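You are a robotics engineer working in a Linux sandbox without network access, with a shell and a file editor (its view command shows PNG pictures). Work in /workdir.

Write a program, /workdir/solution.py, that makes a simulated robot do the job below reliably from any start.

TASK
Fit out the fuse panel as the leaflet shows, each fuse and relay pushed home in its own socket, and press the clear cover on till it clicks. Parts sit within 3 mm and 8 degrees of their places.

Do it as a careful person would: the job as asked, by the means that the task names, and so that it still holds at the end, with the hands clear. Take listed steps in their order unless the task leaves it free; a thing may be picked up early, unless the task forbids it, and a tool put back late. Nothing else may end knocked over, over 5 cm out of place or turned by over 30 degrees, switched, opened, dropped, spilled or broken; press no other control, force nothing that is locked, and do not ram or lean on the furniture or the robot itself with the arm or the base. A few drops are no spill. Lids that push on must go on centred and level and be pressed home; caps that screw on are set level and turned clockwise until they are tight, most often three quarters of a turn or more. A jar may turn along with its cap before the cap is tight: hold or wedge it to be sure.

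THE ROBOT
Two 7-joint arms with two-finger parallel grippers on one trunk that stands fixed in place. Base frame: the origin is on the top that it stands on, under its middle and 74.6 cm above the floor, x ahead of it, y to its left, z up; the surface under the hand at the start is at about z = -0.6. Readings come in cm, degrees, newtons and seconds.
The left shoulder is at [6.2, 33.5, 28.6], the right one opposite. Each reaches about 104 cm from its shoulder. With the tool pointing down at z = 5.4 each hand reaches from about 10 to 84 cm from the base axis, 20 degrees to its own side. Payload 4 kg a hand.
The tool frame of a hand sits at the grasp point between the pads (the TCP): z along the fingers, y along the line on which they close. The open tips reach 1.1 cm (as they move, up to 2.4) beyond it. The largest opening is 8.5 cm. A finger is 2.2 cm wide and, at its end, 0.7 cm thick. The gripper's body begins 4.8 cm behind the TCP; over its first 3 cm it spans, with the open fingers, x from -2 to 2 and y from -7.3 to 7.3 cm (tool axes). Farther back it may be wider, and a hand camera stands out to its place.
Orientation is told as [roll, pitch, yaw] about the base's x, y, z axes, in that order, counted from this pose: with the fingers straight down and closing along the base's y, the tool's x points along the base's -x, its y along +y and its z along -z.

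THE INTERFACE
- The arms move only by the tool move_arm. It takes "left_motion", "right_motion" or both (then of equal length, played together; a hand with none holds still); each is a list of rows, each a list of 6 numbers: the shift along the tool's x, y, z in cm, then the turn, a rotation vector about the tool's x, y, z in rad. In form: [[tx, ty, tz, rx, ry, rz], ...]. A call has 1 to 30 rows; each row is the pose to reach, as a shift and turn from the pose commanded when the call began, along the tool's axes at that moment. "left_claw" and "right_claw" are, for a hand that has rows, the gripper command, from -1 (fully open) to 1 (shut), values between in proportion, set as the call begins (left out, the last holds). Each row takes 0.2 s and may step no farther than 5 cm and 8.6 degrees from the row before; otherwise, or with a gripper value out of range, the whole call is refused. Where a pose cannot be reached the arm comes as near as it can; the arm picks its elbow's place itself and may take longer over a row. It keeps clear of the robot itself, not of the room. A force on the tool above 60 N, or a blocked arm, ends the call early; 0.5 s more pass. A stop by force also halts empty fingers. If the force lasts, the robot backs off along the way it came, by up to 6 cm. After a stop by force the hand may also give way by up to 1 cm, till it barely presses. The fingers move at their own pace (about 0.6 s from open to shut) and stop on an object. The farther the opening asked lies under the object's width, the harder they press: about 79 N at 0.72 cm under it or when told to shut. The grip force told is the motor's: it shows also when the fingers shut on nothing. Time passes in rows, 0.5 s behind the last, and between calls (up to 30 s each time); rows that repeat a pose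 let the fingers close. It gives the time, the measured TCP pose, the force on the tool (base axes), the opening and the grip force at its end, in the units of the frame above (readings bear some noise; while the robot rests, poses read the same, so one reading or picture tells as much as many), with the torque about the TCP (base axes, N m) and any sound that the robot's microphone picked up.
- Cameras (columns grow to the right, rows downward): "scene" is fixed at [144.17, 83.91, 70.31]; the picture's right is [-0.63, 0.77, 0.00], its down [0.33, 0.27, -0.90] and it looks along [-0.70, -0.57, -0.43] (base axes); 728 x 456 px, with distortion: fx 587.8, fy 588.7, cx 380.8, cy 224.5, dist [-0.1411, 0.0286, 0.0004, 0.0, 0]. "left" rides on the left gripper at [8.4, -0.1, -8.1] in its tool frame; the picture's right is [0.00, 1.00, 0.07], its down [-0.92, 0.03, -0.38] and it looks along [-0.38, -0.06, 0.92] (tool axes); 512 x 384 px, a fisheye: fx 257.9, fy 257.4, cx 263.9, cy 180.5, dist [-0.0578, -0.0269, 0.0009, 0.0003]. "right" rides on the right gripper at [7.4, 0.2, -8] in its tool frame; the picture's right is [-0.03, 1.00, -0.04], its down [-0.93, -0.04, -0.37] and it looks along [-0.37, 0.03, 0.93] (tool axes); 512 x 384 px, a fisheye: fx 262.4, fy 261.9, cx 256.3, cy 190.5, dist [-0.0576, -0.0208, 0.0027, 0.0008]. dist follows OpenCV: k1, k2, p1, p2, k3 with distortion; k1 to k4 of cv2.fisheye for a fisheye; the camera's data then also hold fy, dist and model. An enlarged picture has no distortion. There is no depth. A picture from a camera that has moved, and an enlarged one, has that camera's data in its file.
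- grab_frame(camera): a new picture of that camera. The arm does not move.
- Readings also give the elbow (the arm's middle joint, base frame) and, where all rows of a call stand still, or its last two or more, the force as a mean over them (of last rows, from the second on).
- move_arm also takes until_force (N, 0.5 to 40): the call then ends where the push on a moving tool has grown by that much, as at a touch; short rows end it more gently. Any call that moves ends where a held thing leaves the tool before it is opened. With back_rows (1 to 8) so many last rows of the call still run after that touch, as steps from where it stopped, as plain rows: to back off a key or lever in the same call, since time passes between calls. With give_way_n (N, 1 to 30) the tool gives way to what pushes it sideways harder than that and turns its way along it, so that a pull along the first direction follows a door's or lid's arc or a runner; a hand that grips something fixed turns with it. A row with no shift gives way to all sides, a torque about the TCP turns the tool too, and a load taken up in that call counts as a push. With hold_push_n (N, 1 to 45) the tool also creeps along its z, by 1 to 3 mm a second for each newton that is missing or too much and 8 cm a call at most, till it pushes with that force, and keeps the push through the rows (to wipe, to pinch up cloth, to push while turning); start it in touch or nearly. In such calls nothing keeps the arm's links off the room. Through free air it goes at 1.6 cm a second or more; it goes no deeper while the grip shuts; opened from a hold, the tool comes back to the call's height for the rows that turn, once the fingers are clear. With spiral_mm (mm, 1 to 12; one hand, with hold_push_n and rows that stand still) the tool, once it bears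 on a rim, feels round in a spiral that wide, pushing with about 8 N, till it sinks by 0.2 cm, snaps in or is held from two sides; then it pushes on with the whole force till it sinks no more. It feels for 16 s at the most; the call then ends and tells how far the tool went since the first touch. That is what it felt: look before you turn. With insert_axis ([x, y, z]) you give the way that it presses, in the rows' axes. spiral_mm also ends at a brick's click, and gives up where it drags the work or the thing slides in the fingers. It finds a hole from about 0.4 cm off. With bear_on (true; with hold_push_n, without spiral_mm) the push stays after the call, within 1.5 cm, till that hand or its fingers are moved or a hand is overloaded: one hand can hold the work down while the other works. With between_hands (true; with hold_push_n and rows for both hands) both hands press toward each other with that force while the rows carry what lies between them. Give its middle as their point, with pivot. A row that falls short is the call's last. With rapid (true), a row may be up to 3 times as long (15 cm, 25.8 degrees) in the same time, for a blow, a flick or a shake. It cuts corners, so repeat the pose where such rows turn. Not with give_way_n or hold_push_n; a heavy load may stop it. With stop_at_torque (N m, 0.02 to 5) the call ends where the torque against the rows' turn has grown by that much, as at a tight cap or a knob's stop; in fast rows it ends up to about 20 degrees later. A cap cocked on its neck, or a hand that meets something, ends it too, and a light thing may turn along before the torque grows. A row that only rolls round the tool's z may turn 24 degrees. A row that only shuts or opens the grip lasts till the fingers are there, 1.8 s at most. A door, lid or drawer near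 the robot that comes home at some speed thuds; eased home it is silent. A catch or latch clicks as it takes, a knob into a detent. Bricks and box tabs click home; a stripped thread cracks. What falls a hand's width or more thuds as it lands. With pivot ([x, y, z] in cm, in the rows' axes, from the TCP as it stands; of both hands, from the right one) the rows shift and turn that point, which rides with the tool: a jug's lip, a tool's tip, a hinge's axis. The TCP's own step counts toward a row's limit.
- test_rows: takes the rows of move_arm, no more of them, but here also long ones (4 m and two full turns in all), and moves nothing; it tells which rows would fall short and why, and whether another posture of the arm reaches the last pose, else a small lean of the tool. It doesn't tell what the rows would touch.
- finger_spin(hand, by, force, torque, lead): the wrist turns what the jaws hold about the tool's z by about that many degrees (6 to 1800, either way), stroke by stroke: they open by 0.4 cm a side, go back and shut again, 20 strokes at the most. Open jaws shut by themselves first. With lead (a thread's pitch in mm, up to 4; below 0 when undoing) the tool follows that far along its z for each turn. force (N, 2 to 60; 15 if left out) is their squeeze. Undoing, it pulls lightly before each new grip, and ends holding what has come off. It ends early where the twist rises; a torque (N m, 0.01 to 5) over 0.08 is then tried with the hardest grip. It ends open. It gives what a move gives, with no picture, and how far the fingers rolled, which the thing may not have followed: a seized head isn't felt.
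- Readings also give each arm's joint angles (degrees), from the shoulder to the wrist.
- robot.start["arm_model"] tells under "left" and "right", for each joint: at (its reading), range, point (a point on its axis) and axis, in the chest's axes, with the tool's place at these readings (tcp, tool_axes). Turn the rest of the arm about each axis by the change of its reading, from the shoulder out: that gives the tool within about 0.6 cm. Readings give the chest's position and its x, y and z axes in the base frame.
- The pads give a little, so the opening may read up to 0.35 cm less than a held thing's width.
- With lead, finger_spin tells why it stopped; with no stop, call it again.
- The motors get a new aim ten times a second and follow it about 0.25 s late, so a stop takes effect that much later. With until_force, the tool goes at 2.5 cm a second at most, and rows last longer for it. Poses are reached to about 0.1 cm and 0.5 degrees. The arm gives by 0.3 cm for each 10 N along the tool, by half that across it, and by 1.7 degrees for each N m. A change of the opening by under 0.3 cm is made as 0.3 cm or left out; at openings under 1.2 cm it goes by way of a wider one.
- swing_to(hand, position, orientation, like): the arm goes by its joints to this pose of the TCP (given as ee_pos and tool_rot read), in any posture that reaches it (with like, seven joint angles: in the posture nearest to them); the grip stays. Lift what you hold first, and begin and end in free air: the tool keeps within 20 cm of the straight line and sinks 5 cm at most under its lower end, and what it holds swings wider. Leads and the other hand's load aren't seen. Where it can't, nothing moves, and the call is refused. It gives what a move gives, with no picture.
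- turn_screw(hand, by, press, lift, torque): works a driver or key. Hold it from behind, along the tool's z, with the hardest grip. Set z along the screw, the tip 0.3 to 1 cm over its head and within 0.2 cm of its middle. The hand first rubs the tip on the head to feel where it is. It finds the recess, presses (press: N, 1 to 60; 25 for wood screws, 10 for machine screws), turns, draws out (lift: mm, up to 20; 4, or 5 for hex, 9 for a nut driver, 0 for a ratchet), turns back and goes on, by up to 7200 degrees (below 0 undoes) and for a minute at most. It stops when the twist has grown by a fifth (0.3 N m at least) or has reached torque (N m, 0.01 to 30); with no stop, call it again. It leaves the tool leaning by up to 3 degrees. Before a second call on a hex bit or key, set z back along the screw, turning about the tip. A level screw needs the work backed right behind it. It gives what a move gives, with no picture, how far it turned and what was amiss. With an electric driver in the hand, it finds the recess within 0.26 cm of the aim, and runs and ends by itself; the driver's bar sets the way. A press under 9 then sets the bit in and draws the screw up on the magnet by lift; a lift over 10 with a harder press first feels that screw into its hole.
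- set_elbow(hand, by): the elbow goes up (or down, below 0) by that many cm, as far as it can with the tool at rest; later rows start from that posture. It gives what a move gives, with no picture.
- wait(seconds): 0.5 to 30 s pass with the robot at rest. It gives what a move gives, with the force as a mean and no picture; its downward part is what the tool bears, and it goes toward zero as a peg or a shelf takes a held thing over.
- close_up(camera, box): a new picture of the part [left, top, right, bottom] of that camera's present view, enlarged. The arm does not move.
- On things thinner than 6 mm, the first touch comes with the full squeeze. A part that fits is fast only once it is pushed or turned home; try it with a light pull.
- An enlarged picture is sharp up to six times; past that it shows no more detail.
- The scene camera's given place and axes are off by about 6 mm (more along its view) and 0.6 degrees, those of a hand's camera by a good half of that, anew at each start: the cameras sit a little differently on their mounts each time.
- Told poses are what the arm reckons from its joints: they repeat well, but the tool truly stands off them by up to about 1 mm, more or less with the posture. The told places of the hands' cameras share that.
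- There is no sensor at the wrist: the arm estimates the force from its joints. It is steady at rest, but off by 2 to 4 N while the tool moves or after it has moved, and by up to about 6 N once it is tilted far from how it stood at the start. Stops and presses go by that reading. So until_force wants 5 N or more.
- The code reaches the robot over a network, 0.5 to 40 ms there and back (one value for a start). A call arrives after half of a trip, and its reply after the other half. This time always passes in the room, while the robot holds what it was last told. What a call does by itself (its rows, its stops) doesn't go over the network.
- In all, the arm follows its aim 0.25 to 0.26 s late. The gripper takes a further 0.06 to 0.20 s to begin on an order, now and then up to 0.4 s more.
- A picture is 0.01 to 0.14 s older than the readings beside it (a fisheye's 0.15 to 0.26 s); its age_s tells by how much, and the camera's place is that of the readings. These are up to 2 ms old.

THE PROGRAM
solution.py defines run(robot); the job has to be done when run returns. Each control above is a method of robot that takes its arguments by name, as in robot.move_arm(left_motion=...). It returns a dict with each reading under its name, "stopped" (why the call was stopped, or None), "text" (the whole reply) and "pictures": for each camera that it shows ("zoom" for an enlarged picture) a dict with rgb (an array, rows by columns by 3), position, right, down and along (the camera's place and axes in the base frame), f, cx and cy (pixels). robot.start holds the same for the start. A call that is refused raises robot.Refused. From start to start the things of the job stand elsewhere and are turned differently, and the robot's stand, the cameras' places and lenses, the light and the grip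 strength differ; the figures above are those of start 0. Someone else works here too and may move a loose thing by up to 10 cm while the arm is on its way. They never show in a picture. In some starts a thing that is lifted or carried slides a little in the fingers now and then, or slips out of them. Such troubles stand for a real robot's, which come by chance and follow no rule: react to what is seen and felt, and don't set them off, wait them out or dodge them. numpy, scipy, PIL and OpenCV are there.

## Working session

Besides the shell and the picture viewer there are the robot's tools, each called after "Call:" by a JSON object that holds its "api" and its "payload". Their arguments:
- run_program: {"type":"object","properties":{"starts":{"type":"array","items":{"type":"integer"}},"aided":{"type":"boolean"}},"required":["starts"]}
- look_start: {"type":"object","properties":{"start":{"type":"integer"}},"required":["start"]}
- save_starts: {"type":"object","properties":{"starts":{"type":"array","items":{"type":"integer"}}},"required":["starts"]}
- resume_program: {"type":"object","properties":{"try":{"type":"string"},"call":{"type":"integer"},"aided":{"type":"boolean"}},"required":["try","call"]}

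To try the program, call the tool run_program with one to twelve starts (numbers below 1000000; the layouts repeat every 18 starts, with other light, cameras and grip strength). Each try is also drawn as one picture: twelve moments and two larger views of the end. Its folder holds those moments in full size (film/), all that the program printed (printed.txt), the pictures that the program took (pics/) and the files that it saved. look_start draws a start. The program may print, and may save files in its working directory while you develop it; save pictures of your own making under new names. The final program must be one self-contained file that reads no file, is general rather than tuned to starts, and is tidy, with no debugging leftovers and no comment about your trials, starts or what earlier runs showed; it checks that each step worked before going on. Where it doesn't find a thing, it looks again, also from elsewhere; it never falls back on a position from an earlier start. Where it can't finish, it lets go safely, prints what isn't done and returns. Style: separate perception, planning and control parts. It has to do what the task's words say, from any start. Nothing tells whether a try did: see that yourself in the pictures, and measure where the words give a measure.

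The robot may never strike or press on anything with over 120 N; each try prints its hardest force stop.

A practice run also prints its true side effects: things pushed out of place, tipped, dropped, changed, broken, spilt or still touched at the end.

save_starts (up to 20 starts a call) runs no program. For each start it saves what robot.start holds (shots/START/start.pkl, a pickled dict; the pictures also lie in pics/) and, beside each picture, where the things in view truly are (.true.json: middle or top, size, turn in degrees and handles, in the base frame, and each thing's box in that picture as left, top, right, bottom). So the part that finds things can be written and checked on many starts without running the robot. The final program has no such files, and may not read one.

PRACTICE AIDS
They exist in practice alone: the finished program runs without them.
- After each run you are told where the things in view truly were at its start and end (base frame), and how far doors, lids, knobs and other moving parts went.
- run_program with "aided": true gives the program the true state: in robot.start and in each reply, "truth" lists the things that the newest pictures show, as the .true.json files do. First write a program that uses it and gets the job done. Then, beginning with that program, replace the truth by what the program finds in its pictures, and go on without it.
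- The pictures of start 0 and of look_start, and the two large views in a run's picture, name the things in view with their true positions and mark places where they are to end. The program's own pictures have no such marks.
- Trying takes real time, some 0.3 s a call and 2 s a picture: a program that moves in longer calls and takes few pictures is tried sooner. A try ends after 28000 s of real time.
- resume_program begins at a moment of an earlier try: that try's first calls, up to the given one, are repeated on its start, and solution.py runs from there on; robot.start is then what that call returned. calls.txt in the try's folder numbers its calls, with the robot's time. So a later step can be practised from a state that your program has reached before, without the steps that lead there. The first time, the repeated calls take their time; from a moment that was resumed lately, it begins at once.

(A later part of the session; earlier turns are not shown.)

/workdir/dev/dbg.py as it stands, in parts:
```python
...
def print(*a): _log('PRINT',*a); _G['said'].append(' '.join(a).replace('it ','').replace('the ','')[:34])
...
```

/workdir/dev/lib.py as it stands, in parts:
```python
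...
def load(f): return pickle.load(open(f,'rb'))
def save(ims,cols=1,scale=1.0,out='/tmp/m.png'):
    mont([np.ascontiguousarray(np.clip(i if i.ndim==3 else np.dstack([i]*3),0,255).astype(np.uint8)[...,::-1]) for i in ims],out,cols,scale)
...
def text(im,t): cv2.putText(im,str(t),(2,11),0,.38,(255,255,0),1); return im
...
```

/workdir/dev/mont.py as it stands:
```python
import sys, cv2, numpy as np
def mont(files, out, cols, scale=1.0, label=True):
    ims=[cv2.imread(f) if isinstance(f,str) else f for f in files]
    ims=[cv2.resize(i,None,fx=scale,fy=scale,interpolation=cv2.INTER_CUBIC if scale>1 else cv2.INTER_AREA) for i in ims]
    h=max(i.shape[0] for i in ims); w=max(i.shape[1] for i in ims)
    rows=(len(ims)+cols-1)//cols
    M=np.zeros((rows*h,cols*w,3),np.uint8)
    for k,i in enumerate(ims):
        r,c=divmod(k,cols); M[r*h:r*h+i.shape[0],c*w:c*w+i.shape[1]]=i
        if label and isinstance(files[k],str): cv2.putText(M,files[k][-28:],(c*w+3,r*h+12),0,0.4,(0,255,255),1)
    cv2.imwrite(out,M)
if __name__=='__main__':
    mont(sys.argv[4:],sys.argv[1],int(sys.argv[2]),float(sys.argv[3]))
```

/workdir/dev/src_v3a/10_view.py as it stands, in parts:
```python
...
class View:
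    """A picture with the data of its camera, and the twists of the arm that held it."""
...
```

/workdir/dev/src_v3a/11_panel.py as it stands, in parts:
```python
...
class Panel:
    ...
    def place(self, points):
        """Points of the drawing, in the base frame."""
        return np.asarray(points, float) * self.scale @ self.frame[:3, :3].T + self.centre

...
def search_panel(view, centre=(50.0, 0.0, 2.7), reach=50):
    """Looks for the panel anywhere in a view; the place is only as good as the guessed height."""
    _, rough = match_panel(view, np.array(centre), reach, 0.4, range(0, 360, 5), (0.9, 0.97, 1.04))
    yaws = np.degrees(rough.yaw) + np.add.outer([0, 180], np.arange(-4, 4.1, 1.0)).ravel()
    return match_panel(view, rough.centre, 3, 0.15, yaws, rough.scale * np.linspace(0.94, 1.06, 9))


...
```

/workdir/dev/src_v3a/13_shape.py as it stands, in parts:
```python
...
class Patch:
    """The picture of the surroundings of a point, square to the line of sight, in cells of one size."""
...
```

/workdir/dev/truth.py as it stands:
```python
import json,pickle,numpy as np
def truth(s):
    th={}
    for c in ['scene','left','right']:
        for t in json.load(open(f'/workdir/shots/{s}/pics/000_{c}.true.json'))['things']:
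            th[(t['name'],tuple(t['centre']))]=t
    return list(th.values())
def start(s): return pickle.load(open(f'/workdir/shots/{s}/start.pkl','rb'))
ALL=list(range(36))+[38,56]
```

View /workdir/runs/041_start503/film.png

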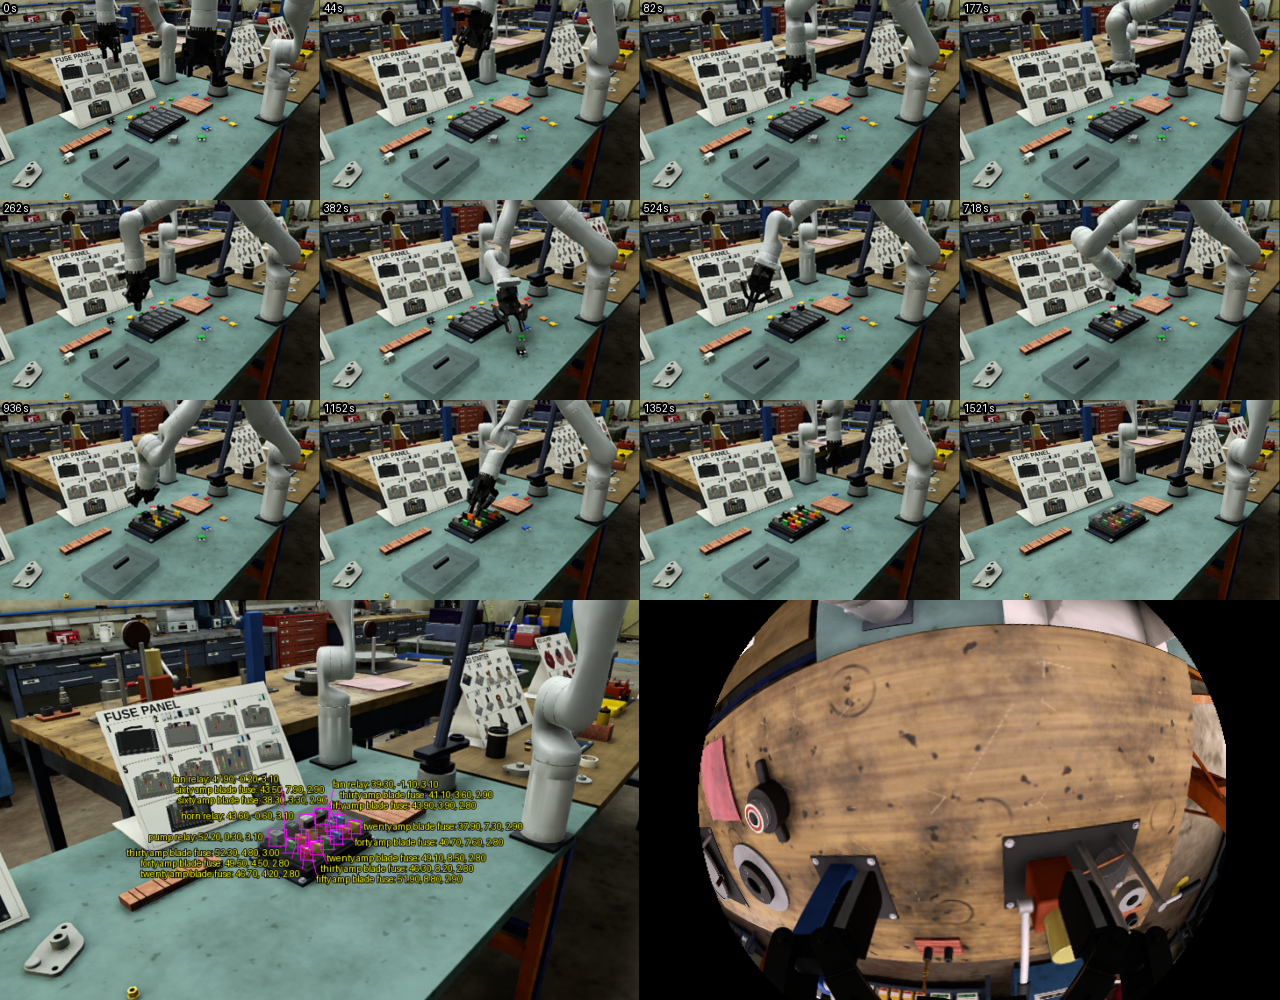

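```bash
cd /workdir && python - <<'P'
import glob,re,numpy as np
H=[]
for f in glob.glob('runs/039*/log.txt')+glob.glob('runs/040*/log.txt'):
    L=open(f).read().split('\n')
    for i,l in enumerate(L):
        if l.startswith('## press') and l.endswith('True') and ' op 0.0' in L[i-1]:
            h=float(l.split()[2]); H.append(h)
            if h>0.11: print(f,i,l); print('\n'.join(x[:130] for x in L[i-4:i]))
print(len(H),np.percentile(H,[0,5,50,95,100]))
P
cat dev/lib.py | head -70; ls runs/041_start503/pics | head -50 | tr '\n' ' '; python -c "
import cv2;print(cv2.imread('/workdir/runs/041_start503/film/11_1521s.png').shape)"
```

```text
runs/039_start100/log.txt 653 ## press 0.13 20.5 True
694 t=1217.2 move_arm left {} -> [51.42, 27.28, 7.33] [0.0, 0.0, 132.5] F[-3.6, -0.4, 16.2] op 0.0 10.9 q[6, 37, -1, 102, 1, 40, 4
695 t=1218.0 move_arm left {} -> [51.42, 27.28, 7.24] [-0.1, 0.0, 132.5] F[-4.6, 0.2, 20.5] op 0.0 11.4 q[6, 37, -1, 102, 1, 40, 3
696 t=1218.7 move_arm left {} -> [51.4, 27.28, 6.92] [-0.1, 0.0, 132.5] F[-4.3, 0.9, 18.5] op 0.0 11.3 q[6, 38, -1, 103, 1, 40, 39
697 t=1219.4 move_arm left {} -> [51.36, 27.24, 6.94] [0.2, -0.1, 132.5] F[-0.2, -1.1, 0.4] op 0.0 15.5 q[6, 38, -1, 102, 1, 40, 4
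runs/039_start106/log.txt 1013 ## press 0.12 27.4 True
1007 t=1416.4 move_arm left {} -> [48.21, -4.45, 7.61] [-0.9, 0.0, 84.4] F[0.8, 3.0, 25.5] op 0.0 73.7 q[23, 53, -36, 78, 34, 59, 
1008 t=1417.1 move_arm left {} -> [48.23, -4.45, 7.47] [-0.9, 0.0, 84.4] F[1.1, 3.4, 27.4] op 0.0 72.9 q[23, 53, -36, 79, 34, 59, 
1009 t=1417.8 move_arm left {} -> [48.2, -4.41, 7.27] [-1.0, 0.1, 84.4] F[1.5, 2.6, 26.8] op 0.0 73.7 q[23, 53, -36, 79, 34, 58, 3
1010 t=1418.9 move_arm left {} -> [48.18, -4.44, 7.27] [0.0, -0.2, 84.3] F[1.1, -1.3, 2.7] op 0.0 66.5 q[23, 54, -36, 78, 33, 60, 
runs/039_start425/log.txt 872 ## press 0.13 18.6 True
846 t=1253.0 move_arm left {} -> [51.67, 3.27, 8.3] [-0.4, 0.3, 86.5] F[0.4, 0.6, 15.2] op 0.0 39.6 q[22, 46, -20, 83, 18, 53, 47]
847 t=1253.7 move_arm left {} -> [51.71, 3.27, 8.23] [-0.4, 0.3, 86.5] F[-0.7, 1.3, 18.6] op 0.0 40.0 q[22, 47, -20, 83, 18, 53, 4
848 t=1254.4 move_arm left {} -> [51.68, 3.29, 7.93] [-0.4, 0.2, 86.5] F[-0.1, 0.8, 16.1] op 0.0 40.0 q[22, 47, -20, 83, 18, 53, 4
849 t=1255.1 move_arm left {} -> [51.64, 3.3, 7.94] [0.0, 0.1, 86.5] F[0.5, -0.3, 1.4] op 0.0 39.9 q[22, 47, -20, 83, 18, 53, 47] 
runs/039_start102/log.txt 108 ## press 0.13 27.8 True
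143 t=255.1 move_arm left {} -> [35.48, 19.13, 7.31] [0.1, 0.4, 177.1] F[-1.6, 1.1, 26.1] op 0.0 63.0 q[25, 26, 0, 128, 0, 26, -22
144 t=255.8 move_arm left {} -> [35.5, 19.13, 7.13] [0.1, 0.4, 177.1] F[-2.6, 0.8, 27.4] op 0.0 62.3 q[25, 26, 0, 128, 0, 26, -22]
145 t=256.6 move_arm left {} -> [35.49, 19.14, 7.0] [0.2, 0.5, 177.1] F[-1.3, 1.2, 27.8] op 0.0 62.9 q[25, 26, 0, 128, 0, 25, -22]
146 t=257.3 move_arm left {} -> [35.39, 19.14, 7.01] [0.0, 0.0, 177.1] F[0.0, 1.9, -0.4] op 0.0 58.1 q[25, 26, 0, 128, 0, 26, -22]
runs/039_start102/log.txt 231 ## press 0.14 31.2 True
256 t=410.8 move_arm left {} -> [34.73, 6.24, 7.3] [0.4, 0.0, 177.0] F[-2.7, 0.4, 27.4] op 0.0 63.1 q[43, 31, 1, 115, -1, 33, -38]
257 t=411.5 move_arm left {} -> [34.73, 6.23, 7.27] [0.5, 0.0, 177.0] F[-3.6, 0.2, 31.2] op 0.0 62.4 q[43, 31, 1, 116, -1, 33, -38
258 t=412.2 move_arm left {} -> [34.74, 6.24, 7.0] [0.4, 0.1, 177.0] F[-3.2, 2.6, 30.5] op 0.0 62.6 q[43, 32, 1, 116, -1, 32, -38]
259 t=412.9 move_arm left {} -> [34.73, 6.26, 7.03] [0.1, -0.2, 177.0] F[0.4, -0.5, -0.9] op 0.0 58.0 q[43, 32, 1, 115, -1, 33, -3
runs/039_start421/log.txt 614 ## press 0.17 19.5 True
609 t=918.6 move_arm left {} -> [48.24, -0.13, 7.06] [-0.2, 0.1, 85.3] F[0.7, 0.2, 16.3] op 0.0 61.7 q[26, 47, -20, 85, 19, 51, 42
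610 t=919.3 move_arm left {} -> [48.22, -0.15, 6.94] [-0.2, 0.0, 85.3] F[0.1, 0.8, 18.9] op 0.0 62.0 q[26, 47, -20, 85, 19, 51, 42
611 t=920.0 move_arm left {} -> [48.22, -0.14, 6.77] [-0.2, 0.2, 85.3] F[0.3, -0.3, 19.5] op 0.0 62.2 q[26, 47, -20, 85, 19, 50, 4
612 t=920.7 move_arm left {} -> [48.11, -0.05, 6.75] [0.1, 0.0, 85.3] F[1.7, -0.3, 3.4] op 0.0 61.8 q[26, 47, -20, 85, 19, 51, 42]
runs/039_start411/log.txt 329 ## press 0.16 33.4 True
369 t=645.6 move_arm left {} -> [48.32, -6.02, 7.72] [-0.8, 0.6, 86.9] F[-1.7, 2.3, 30.0] op 0.0 85.3 q[33, 50, -19, 76, 17, 56, 3
370 t=646.4 move_arm left {} -> [48.34, -6.03, 7.68] [-0.8, 0.5, 87.0] F[-2.2, 2.8, 33.4] op 0.0 85.9 q[33, 50, -19, 76, 18, 56, 3
371 t=647.1 move_arm left {} -> [48.31, -6.02, 7.41] [-1.0, 0.7, 86.9] F[-1.5, -0.1, 31.2] op 0.0 85.5 q[33, 50, -19, 77, 18, 55, 
372 t=648.0 move_arm left {} -> [48.26, -6.02, 7.42] [0.1, 0.1, 86.9] F[-2.5, -0.4, 4.6] op 0.0 75.9 q[33, 51, -19, 75, 17, 57, 38
runs/039_start411/log.txt 813 ## press 0.15 17.0 True
809 t=1237.7 move_arm left {} -> [58.41, 2.34, 7.4] [-0.3, 0.2, 86.8] F[-3.1, -1.4, 13.0] op 0.0 85.8 q[22, 54, -18, 67, 17, 61, 5
810 t=1238.4 move_arm left {} -> [58.43, 2.34, 7.3] [-0.4, 0.3, 86.9] F[-2.0, -0.5, 15.6] op 0.0 85.3 q[22, 54, -18, 67, 17, 60, 5
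811 t=1239.2 move_arm left {} -> [58.41, 2.39, 7.06] [-0.3, 0.3, 86.9] F[-0.9, 0.0, 17.0] op 0.0 86.2 q[22, 54, -18, 68, 17, 60, 5
812 t=1239.9 move_arm left {} -> [58.37, 2.39, 7.07] [0.2, 0.0, 86.9] F[-0.1, 0.3, 3.3] op 0.0 72.3 q[22, 55, -18, 67, 16, 61, 52]
runs/039_start422/log.txt 487 ## press 0.16 19.8 True
488 t=737.4 move_arm left {} -> [54.37, 5.52, 7.51] [-0.5, 0.2, 94.8] F[-1.9, -0.7, 17.1] op 0.0 26.5 q[19, 48, -20, 81, 18, 54, 4
489 t=738.1 move_arm left {} -> [54.33, 5.52, 7.44] [-0.6, 0.3, 94.8] F[-1.5, -1.0, 19.8] op 0.0 26.9 q[19, 48, -20, 81, 18, 53, 4
490 t=738.8 move_arm left {} -> [54.3, 5.52, 7.23] [-0.6, 0.4, 94.8] F[0.0, -1.1, 17.5] op 0.0 27.3 q[19, 48, -20, 81, 18, 53, 42]
491 t=739.6 move_arm left {} -> [54.21, 5.61, 7.19] [0.1, 0.0, 94.8] F[0.5, -1.3, 0.6] op 0.0 28.4 q[19, 49, -20, 80, 18, 54, 42] 
runs/039_start422/log.txt 620 ## press 0.12 18.1 True
616 t=922.2 move_arm left {} -> [42.92, 8.62, 7.52] [-0.2, -0.3, 94.8] F[-1.8, 2.5, 15.9] op 0.0 27.0 q[6, 44, -42, 104, 39, 48, 1
617 t=923.0 move_arm left {} -> [42.92, 8.6, 7.46] [-0.2, -0.3, 94.8] F[-2.2, 3.0, 18.1] op 0.0 26.7 q[7, 44, -42, 104, 39, 48, 17
618 t=923.7 move_arm left {} -> [42.86, 8.61, 7.2] [-0.3, -0.2, 94.8] F[-0.4, 2.5, 17.0] op 0.0 26.7 q[7, 44, -42, 105, 40, 47, 16
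619 t=924.4 move_arm left {} -> [42.89, 8.63, 7.22] [0.1, 0.1, 94.8] F[0.0, 1.1, 2.8] op 0.0 26.8 q[6, 44, -42, 104, 39, 47, 17] [
runs/039_start422/log.txt 832 ## press 0.16 15.9 True
807 t=1194.8 move_arm left {} -> [45.68, 8.78, 7.53] [-0.3, 0.1, 94.6] F[-2.7, 0.0, 13.7] op 0.0 26.9 q[31, 37, -1, 101, 1, 41, 54
808 t=1195.5 move_arm left {} -> [45.72, 8.8, 7.47] [-0.3, 0.2, 94.6] F[-2.9, 0.6, 15.9] op 0.0 26.4 q[31, 37, -1, 101, 1, 41, 54]
809 t=1196.2 move_arm left {} -> [45.65, 8.81, 7.23] [-0.4, 0.2, 94.5] F[-1.7, -1.0, 15.8] op 0.0 26.8 q[31, 38, -1, 102, 1, 40, 5
810 t=1196.9 move_arm left {} -> [45.65, 8.81, 7.24] [0.0, 0.0, 94.6] F[-0.9, -0.7, 2.8] op 0.0 26.9 q[31, 38, -1, 101, 1, 41, 54]
runs/040_start427/log.txt 787 ## press 0.16 15.2 True
764 t=1294.3 move_arm left {} -> [54.73, 33.47, 7.24] [0.0, 0.0, 137.0] F[-2.8, 0.8, 12.1] op 0.0 30.0 q[-1, 40, -1, 96, 1, 44, 43
765 t=1295.0 move_arm left {} -> [54.69, 33.44, 7.18] [-0.2, 0.0, 137.1] F[-3.2, 1.5, 15.2] op 0.0 29.8 q[-1, 40, -1, 97, 1, 44, 4
766 t=1295.8 move_arm left {} -> [54.65, 33.41, 6.93] [-0.2, 0.2, 137.0] F[-2.1, 0.3, 13.9] op 0.0 29.3 q[-1, 40, -1, 97, 1, 43, 4
767 t=1296.5 move_arm left {} -> [54.65, 33.4, 6.93] [0.2, 0.0, 137.0] F[-1.6, 0.2, 1.1] op 0.0 31.7 q[-1, 40, -1, 96, 1, 44, 43] 
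runs/040_start428/log.txt 433 ## press 0.12 19.2 True
477 t=800.2 move_arm left {} -> [45.99, 4.01, 7.71] [-0.1, -0.2, 85.5] F[-1.3, 2.9, 15.6] op 0.0 51.2 q[13, 47, -38, 94, -145, -52
478 t=800.9 move_arm left {} -> [45.98, 4.0, 7.66] [-0.2, -0.2, 85.5] F[-1.1, 3.9, 19.2] op 0.0 50.5 q[13, 47, -38, 94, -144, -52,
479 t=801.6 move_arm left {} -> [45.9, 4.0, 7.4] [-0.3, -0.1, 85.6] F[0.9, 2.5, 18.0] op 0.0 50.8 q[13, 47, -38, 94, -144, -51, -1
480 t=802.3 move_arm left {} -> [45.85, 3.98, 7.4] [0.1, -0.1, 85.5] F[1.6, -0.2, 0.9] op 0.0 48.9 q[13, 47, -38, 94, -145, -52, -
runs/040_start428/log.txt 676 ## press 0.13 25.4 True
699 t=1100.4 move_arm left {} -> [48.77, 3.7, 7.67] [-0.5, 0.4, 85.5] F[-0.6, 1.8, 21.1] op 0.0 50.9 q[21, 44, -21, 90, 20, 49, 44
700 t=1101.1 move_arm left {} -> [48.81, 3.7, 7.67] [-0.6, 0.4, 85.5] F[-1.1, 1.9, 25.4] op 0.0 50.4 q[22, 44, -21, 90, 20, 49, 44
701 t=1101.8 move_arm left {} -> [48.77, 3.71, 7.4] [-0.7, 0.5, 85.5] F[-1.0, 1.0, 24.2] op 0.0 51.0 q[21, 45, -21, 90, 20, 48, 44
702 t=1102.5 move_arm left {} -> [48.7, 3.74, 7.38] [0.2, 0.1, 85.5] F[-1.0, 0.0, -1.1] op 0.0 48.8 q[22, 45, -22, 89, 20, 50, 44]
269 [-0.21  -0.166  0.     0.116  0.17 ]
import glob as _g, sys, pickle, json, time, os
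sys.path.insert(0,'/workdir/dev')
for _f in sorted(_g.glob('/workdir/src/*.py')): exec(compile(open(_f).read(),_f,'exec'))
from truth import truth, start, ALL
from mont import mont
np.set_printoptions(precision=3,suppress=True,linewidth=200)
def load(f): return pickle.load(open(f,'rb'))
def save(ims,cols=1,scale=1.0,out='/tmp/m.png'):
    mont([np.ascontiguousarray(np.clip(i if i.ndim==3 else np.dstack([i]*3),0,255).astype(np.uint8)[...,::-1]) for i in ims],out,cols,scale)
if os.path.exists('/tmp/m.png'): os.remove('/tmp/m.png')
def unpack(d):
    v=View.__new__(View); v.__dict__.update(d); v.rgb=cv2.imdecode(d['rgb'],1); return v
def data(s):
    D=load(sorted(_g.glob(f'/workdir/runs/*_start{s}/data.pkl'))[-1]); D['views']=[(t,c,unpack(v),a) for t,c,v,a in D['views']]; return D
SETS=[18,1,20,3,4,5,6,7,8,27,10,15,16]
def caldata(s):
    D=data(s); p,m=load(f'/workdir/dev/cal_{s}.pkl'); p=Panel(*p); C={c:Camera() for c in m}
    for t,c,v,a in D['views']: v.camera=C[c]; C[c].mount=m[c]; v.arms=a; v.tag=t
    for c in C: C[c].palette=Palette([x[2] for x in D['views'] if x[0]=='cal' and x[1]==c],p)
    return p,[x[2] for x in D['views']]
KIND=dict(twenty='20 A',thirty='30 A',forty='40 A',fifty='50 A',sixty='60 A',pump='pump',fan='fan',horn='horn')
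def kind_of(t): return KIND[t['name'].split()[0]]
def draw(v,shape,F,c=None,r=3.5,n=160):
    c=F[:3,3] if c is None else c
    P=Patch(v,c,n//2,r/(n//2)); im=P.rgb.copy(); w=shape.edge_weights(shape.edges,transform(inverse(F),[v.position]))
    for u in P.cells(transform(F,shape.edges[w>0,0])-c)+n//2: cv2.circle(im,(int(u[0]+.5),int(u[1]+.5)),0,(255,0,255),1)
    return im
def versus(shape,F,t):
    c=transform(F,[[0,0,-shape.stroke/2]])[0]; tilt=np.degrees(np.arccos(np.clip(F[2,2],-1,1)))
    return c-t['centre'],tilt-t['tilt']
def unpack2(d):
    v=View.__new__(View); v.__dict__.update(d); v.rgb=cv2.imdecode(d['rgb'],1); v.camera=Camera(d['camera'][0],*d['camera'][2:]); v.twists=d.get('twists',np.zeros((4,4,7)))
    v.camera.palette=Palette.__new__(Palette); v.camera.palette.__dict__.update(d['camera'][1]); return v
class Rec: pass
def recs(run,tag):
    for f in sorted(_g.glob(f'/workdir/runs/{run}/v*_{tag}.pkl')):
        r=Rec(); r.__dict__.update(load(f)); r.n=int(os.path.basename(f)[1:5]); r.run=f.split('/')[-2]; r.views=[unpack2(v) for v in r.views]; r.panel=Panel(*r.panel)
        if hasattr(r,'thing'):
            k,h,F=r.thing; r.thing=Cover(r.panel.scale) if k=='cover' else Part(k,r.panel.scale,h); r.thing.frame=F
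        yield r
def rec(run,tag,n): return next(r for r in recs(run,tag) if r.n>=n)
def text(im,t): cv2.putText(im,str(t),(2,11),0,.38,(255,255,0),1); return im
class FakeRobot:
    def __init__(s,n): s.start=start(n)
def mk(k,h,F,scale):
    t=Cover(scale) if k=='cover' else Part(k,scale,h); t.frame=F; t.quality=.7; return t
def world(run,n=None):
    """The workplace as known after stock taking, or at the first record from call n on."""
    s=int(run.split('start')[1]); w=Workplace(FakeRobot(s if s in ALL else s%18)); S=load(f'/workdir/runs/{run}/stock.pkl'); r=rec(run,'survey',0); w.views=r.views
    p=w.panel=Panel(*S['panel']); w.labels=S['labels']; w.loose=[mk(k,h,F,p.scale) for k,h,F,q in S['loose']]
    w.floor=[Box.between(np.eye(4),(-200,-200,-20),(200,200,p.bench+.05))]; w._map_fixtures(r.views,w.loose)
    if n:
        r=rec(run,'*',n); w.loose=[mk(k,h,F,p.scale) for k,h,F,l in r.known if l]
        w.placed={min(range(17),key=lambda i:norm(p.socket(i)[:2,3]-F[:2,3])):mk(k,h,F,p.scale) for k,h,F,l in r.known if not l}
    A={a.side:a for a in w.arms}; w.arms=[A[side] for side,j in r.joints]
    for side,j in r.joints: A[side].joints=j; A[side].tool=A[side].aim=A[side].kinematics.forward(j)[0]
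    w.arm=w.arms[0]; return w
def topmap(w,centre=None,half=60,cell=.25):
    p=w.panel; c=p.centre if centre is None else centre; s=np.arange(-half,half,cell); G=sheet(pose(position=[c[0],c[1],p.bench]),s,-s); M=[]
    for v in w.views:
        o,m=v.sample(v.rgb,G); o=o.astype(np.float32); o[~m]=np.nan; M.append(o)
    import warnings; warnings.simplefilter('ignore')
    im=np.nan_to_num(np.nanmedian(M,0))
    for h,c in ((.5,(255,0,0)),(6,(255,160,0)),(12,(255,255,0)),(23,(0,0,255))):
        m=gaps(w.fixtures+w.stand,np.concatenate([G+h*Z,0*G[...,:1]],-1))<0; im[m&~ndimage.binary_erosion(m)]=c
    return im
000_left.json 000_left.png 000_right.json 000_right.png 000_scene.json 000_scene.png 005_zoom.json 005_zoom.png 010_zoom.json 010_zoom.png 015_zoom.json 015_zoom.png 020_zoom.json 020_zoom.png 024_zoom.json 024_zoom.png 025_zoom.json 025_zoom.png 026_zoom.json 026_zoom.png 031_zoom.json 031_zoom.png 032_zoom.json 032_zoom.png 037_zoom.json 037_zoom.png 038_zoom.json 038_zoom.png 042_zoom.json 042_zoom.png 043_zoom.json 043_zoom.png 044_zoom.json 044_zoom.png 049_zoom.json 049_zoom.png 050_zoom.json 050_zoom.png 051_zoom.json 051_zoom.png 055_zoom.json 055_zoom.png 056_zoom.json 056_zoom.png 057_zoom.json 057_zoom.png 060_zoom.json 060_zoom.png 061_zoom.json 061_zoom.png (400, 640, 3)
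```

```bash
cd /workdir && cat > dev/t90.py <<'P'
exec(open('/workdir/dev/lib.py').read())
ims=[]
for run in sorted(_g.glob('/workdir/runs/'+sys.argv[1])):
    best=(0,None)
    for f in sorted(_g.glob(run+'/pics/*_zoom.png'))[:60]:
        im=cv2.imread(f)[...,::-1]; s=im[::4,::4].astype(int)
        w=((s.min(2)>140)&(np.ptp(s,axis=2)<32)).mean()*((s.max(2)<70).mean()<.25)
        if w>best[0]: best=(w,im)
    ims.append(text(cv2.resize(np.ascontiguousarray(best[1]),(400,400),interpolation=cv2.INTER_AREA),run[-8:]))
save(ims,4)
P
python dev/t90.py '041_*'; grep -n -i leaflet src/*.py; ls /workdir /workdir/dev | tr '\n' ' ' | cut -c1-1500
```

```text
src/15_bench.py:40:    It is taken to rise steeply from its rim; a large thing behind the panel is a leaflet that leans back from its foot.
src/15_bench.py:54:        leaflets = ndimage.binary_opening(taken, np.ones((12, 12))) & (ys[:, None] > 15)
src/15_bench.py:56:        behind = ndimage.maximum_filter1d(leaflets, 51, axis=0, origin=25).cumsum(0)
src/15_bench.py:60:        self._lower_beside_leaflet(taken, leaflets, len(xs) // 2)
src/15_bench.py:63:    def _lower_beside_leaflet(self, taken, leaflets, column):
src/15_bench.py:64:        """The job's leaflet is no wider than its foot; beside that, it only hides the bench."""
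src/15_bench.py:65:        if leaflets[:, column].any():
src/15_bench.py:66:            foot = leaflets[:, column - 15:column + 15].any(1).argmax()
src/31_views.py:34:    """Tool poses that look down on the bench round the panel, from before the leaflet."""
src/41_workplace.py:100:        # The first arm is the one that stands nearer, and rather before the leaflet than behind it.
src/50_job.py:5:LEAFLET_ORDER = (*RELAYS, *FUSES, "cover")
src/50_job.py:16:    to_do = sorted(range(len(place.labels)), key=lambda index: LEAFLET_ORDER.index(place.labels[index]))
/workdir: NOTES.md dev pics runs shots solution.py src start0  /workdir/dev: awk.py base.py build.sh c1.py cal0.pkl cal_0.pkl cal_1.pkl cal_10.pkl cal_15.pkl cal_16.pkl cal_18.pkl cal_2.pkl cal_20.pkl cal_27.pkl cal_3.pkl cal_4.pkl cal_5.pkl cal_6.pkl cal_7.pkl cal_8.pkl cal_9.pkl cal_all.pkl chk.py covers.pkl dbg.py e.py e1.py e2.py e3.py e4.py e5.py e6.py e7.py e8.py ed.py final_v1.py final_v2.py final_v3.py g404.pkl gall.pkl kin0.py lg.sh lib.py mont.py mp.py notes.sh pi.py pr.py rec.py scene_1.pkl scene_10.pkl scene_15.pkl scene_16.pkl scene_18.pkl scene_20.pkl scene_27.pkl scene_3.pkl scene_4.pkl scene_5.pkl scene_6.pkl scene_7.pkl scene_8.pkl sp.py src_v2b src_v3a t1.py t10.py t11.py t12.py t13.py t14.py t15.py t16.py t17.py t18.py t19.py t2.py t20.py t21.py t22.py t23.py t24.py t25.py t26.py t27.py t28.py t29.py t3.py t30.py t31.py t32.py t33.py t34.py t35.py t36.py t37.py t38.py t39.py t4.py t40.py t41.py t42.py t43.py t44.py t45.py t5.py t50.py t51.py t52.py t53.py t54.py t55.py t56.py t57.py t58.py t59.py t6.py t60.py t61.py t62.py t63.py t64.py t65.py t66.py t67.py t68.py t69.py t7.py t70.py t71.py t72.py t73.py t74.py t75.py t76.py t77.py t78.py t8.py t80.py t81.py t82.py t83.py t84.py t85.py t86.py t87.py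 t88.py t89.py t9.py t90.py t91.py t92.py t93.py t94.py truth.py why.sh 
```

View /tmp/m.png

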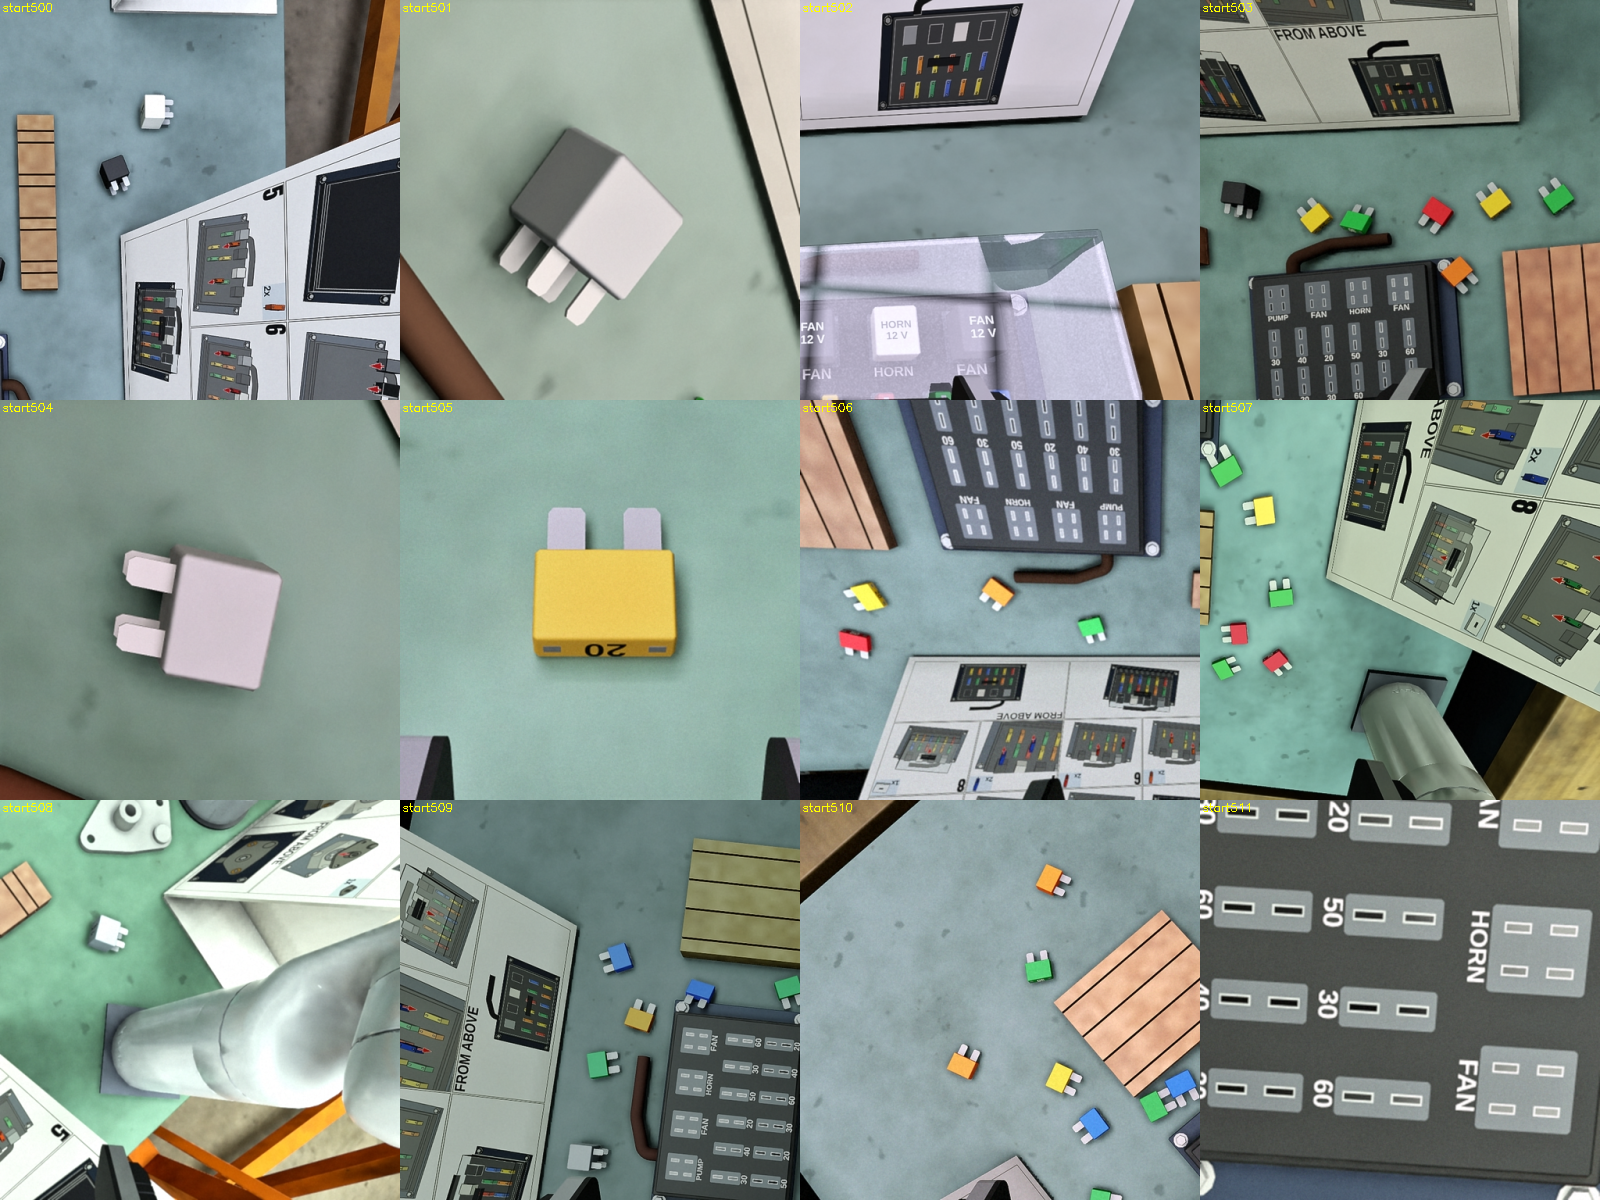

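```bash
cd /workdir; cat > dev/t95.py <<'P'
exec(open('/workdir/dev/lib.py').read())
ims=[]
for run in sorted(_g.glob('/workdir/runs/'+sys.argv[1])):
    V=[]
    for c in ('scene','left','right'):
        e=json.load(open(f'{run}/pics/000_{c}.json')); e['rgb']=cv2.imread(f'{run}/pics/000_{c}.png')[...,::-1]; V.append(View(e))
    p=max((search_panel(x) for x in V),key=lambda f:f[0])[1]
    ims.append(text(Patch(V[0],p.place([0,32,9]),200,21/200).rgb[50:-50].copy(),run[-8:]))
save(ims,4)
P
python dev/t95.py '041_*'
```

```text
(no output)
```

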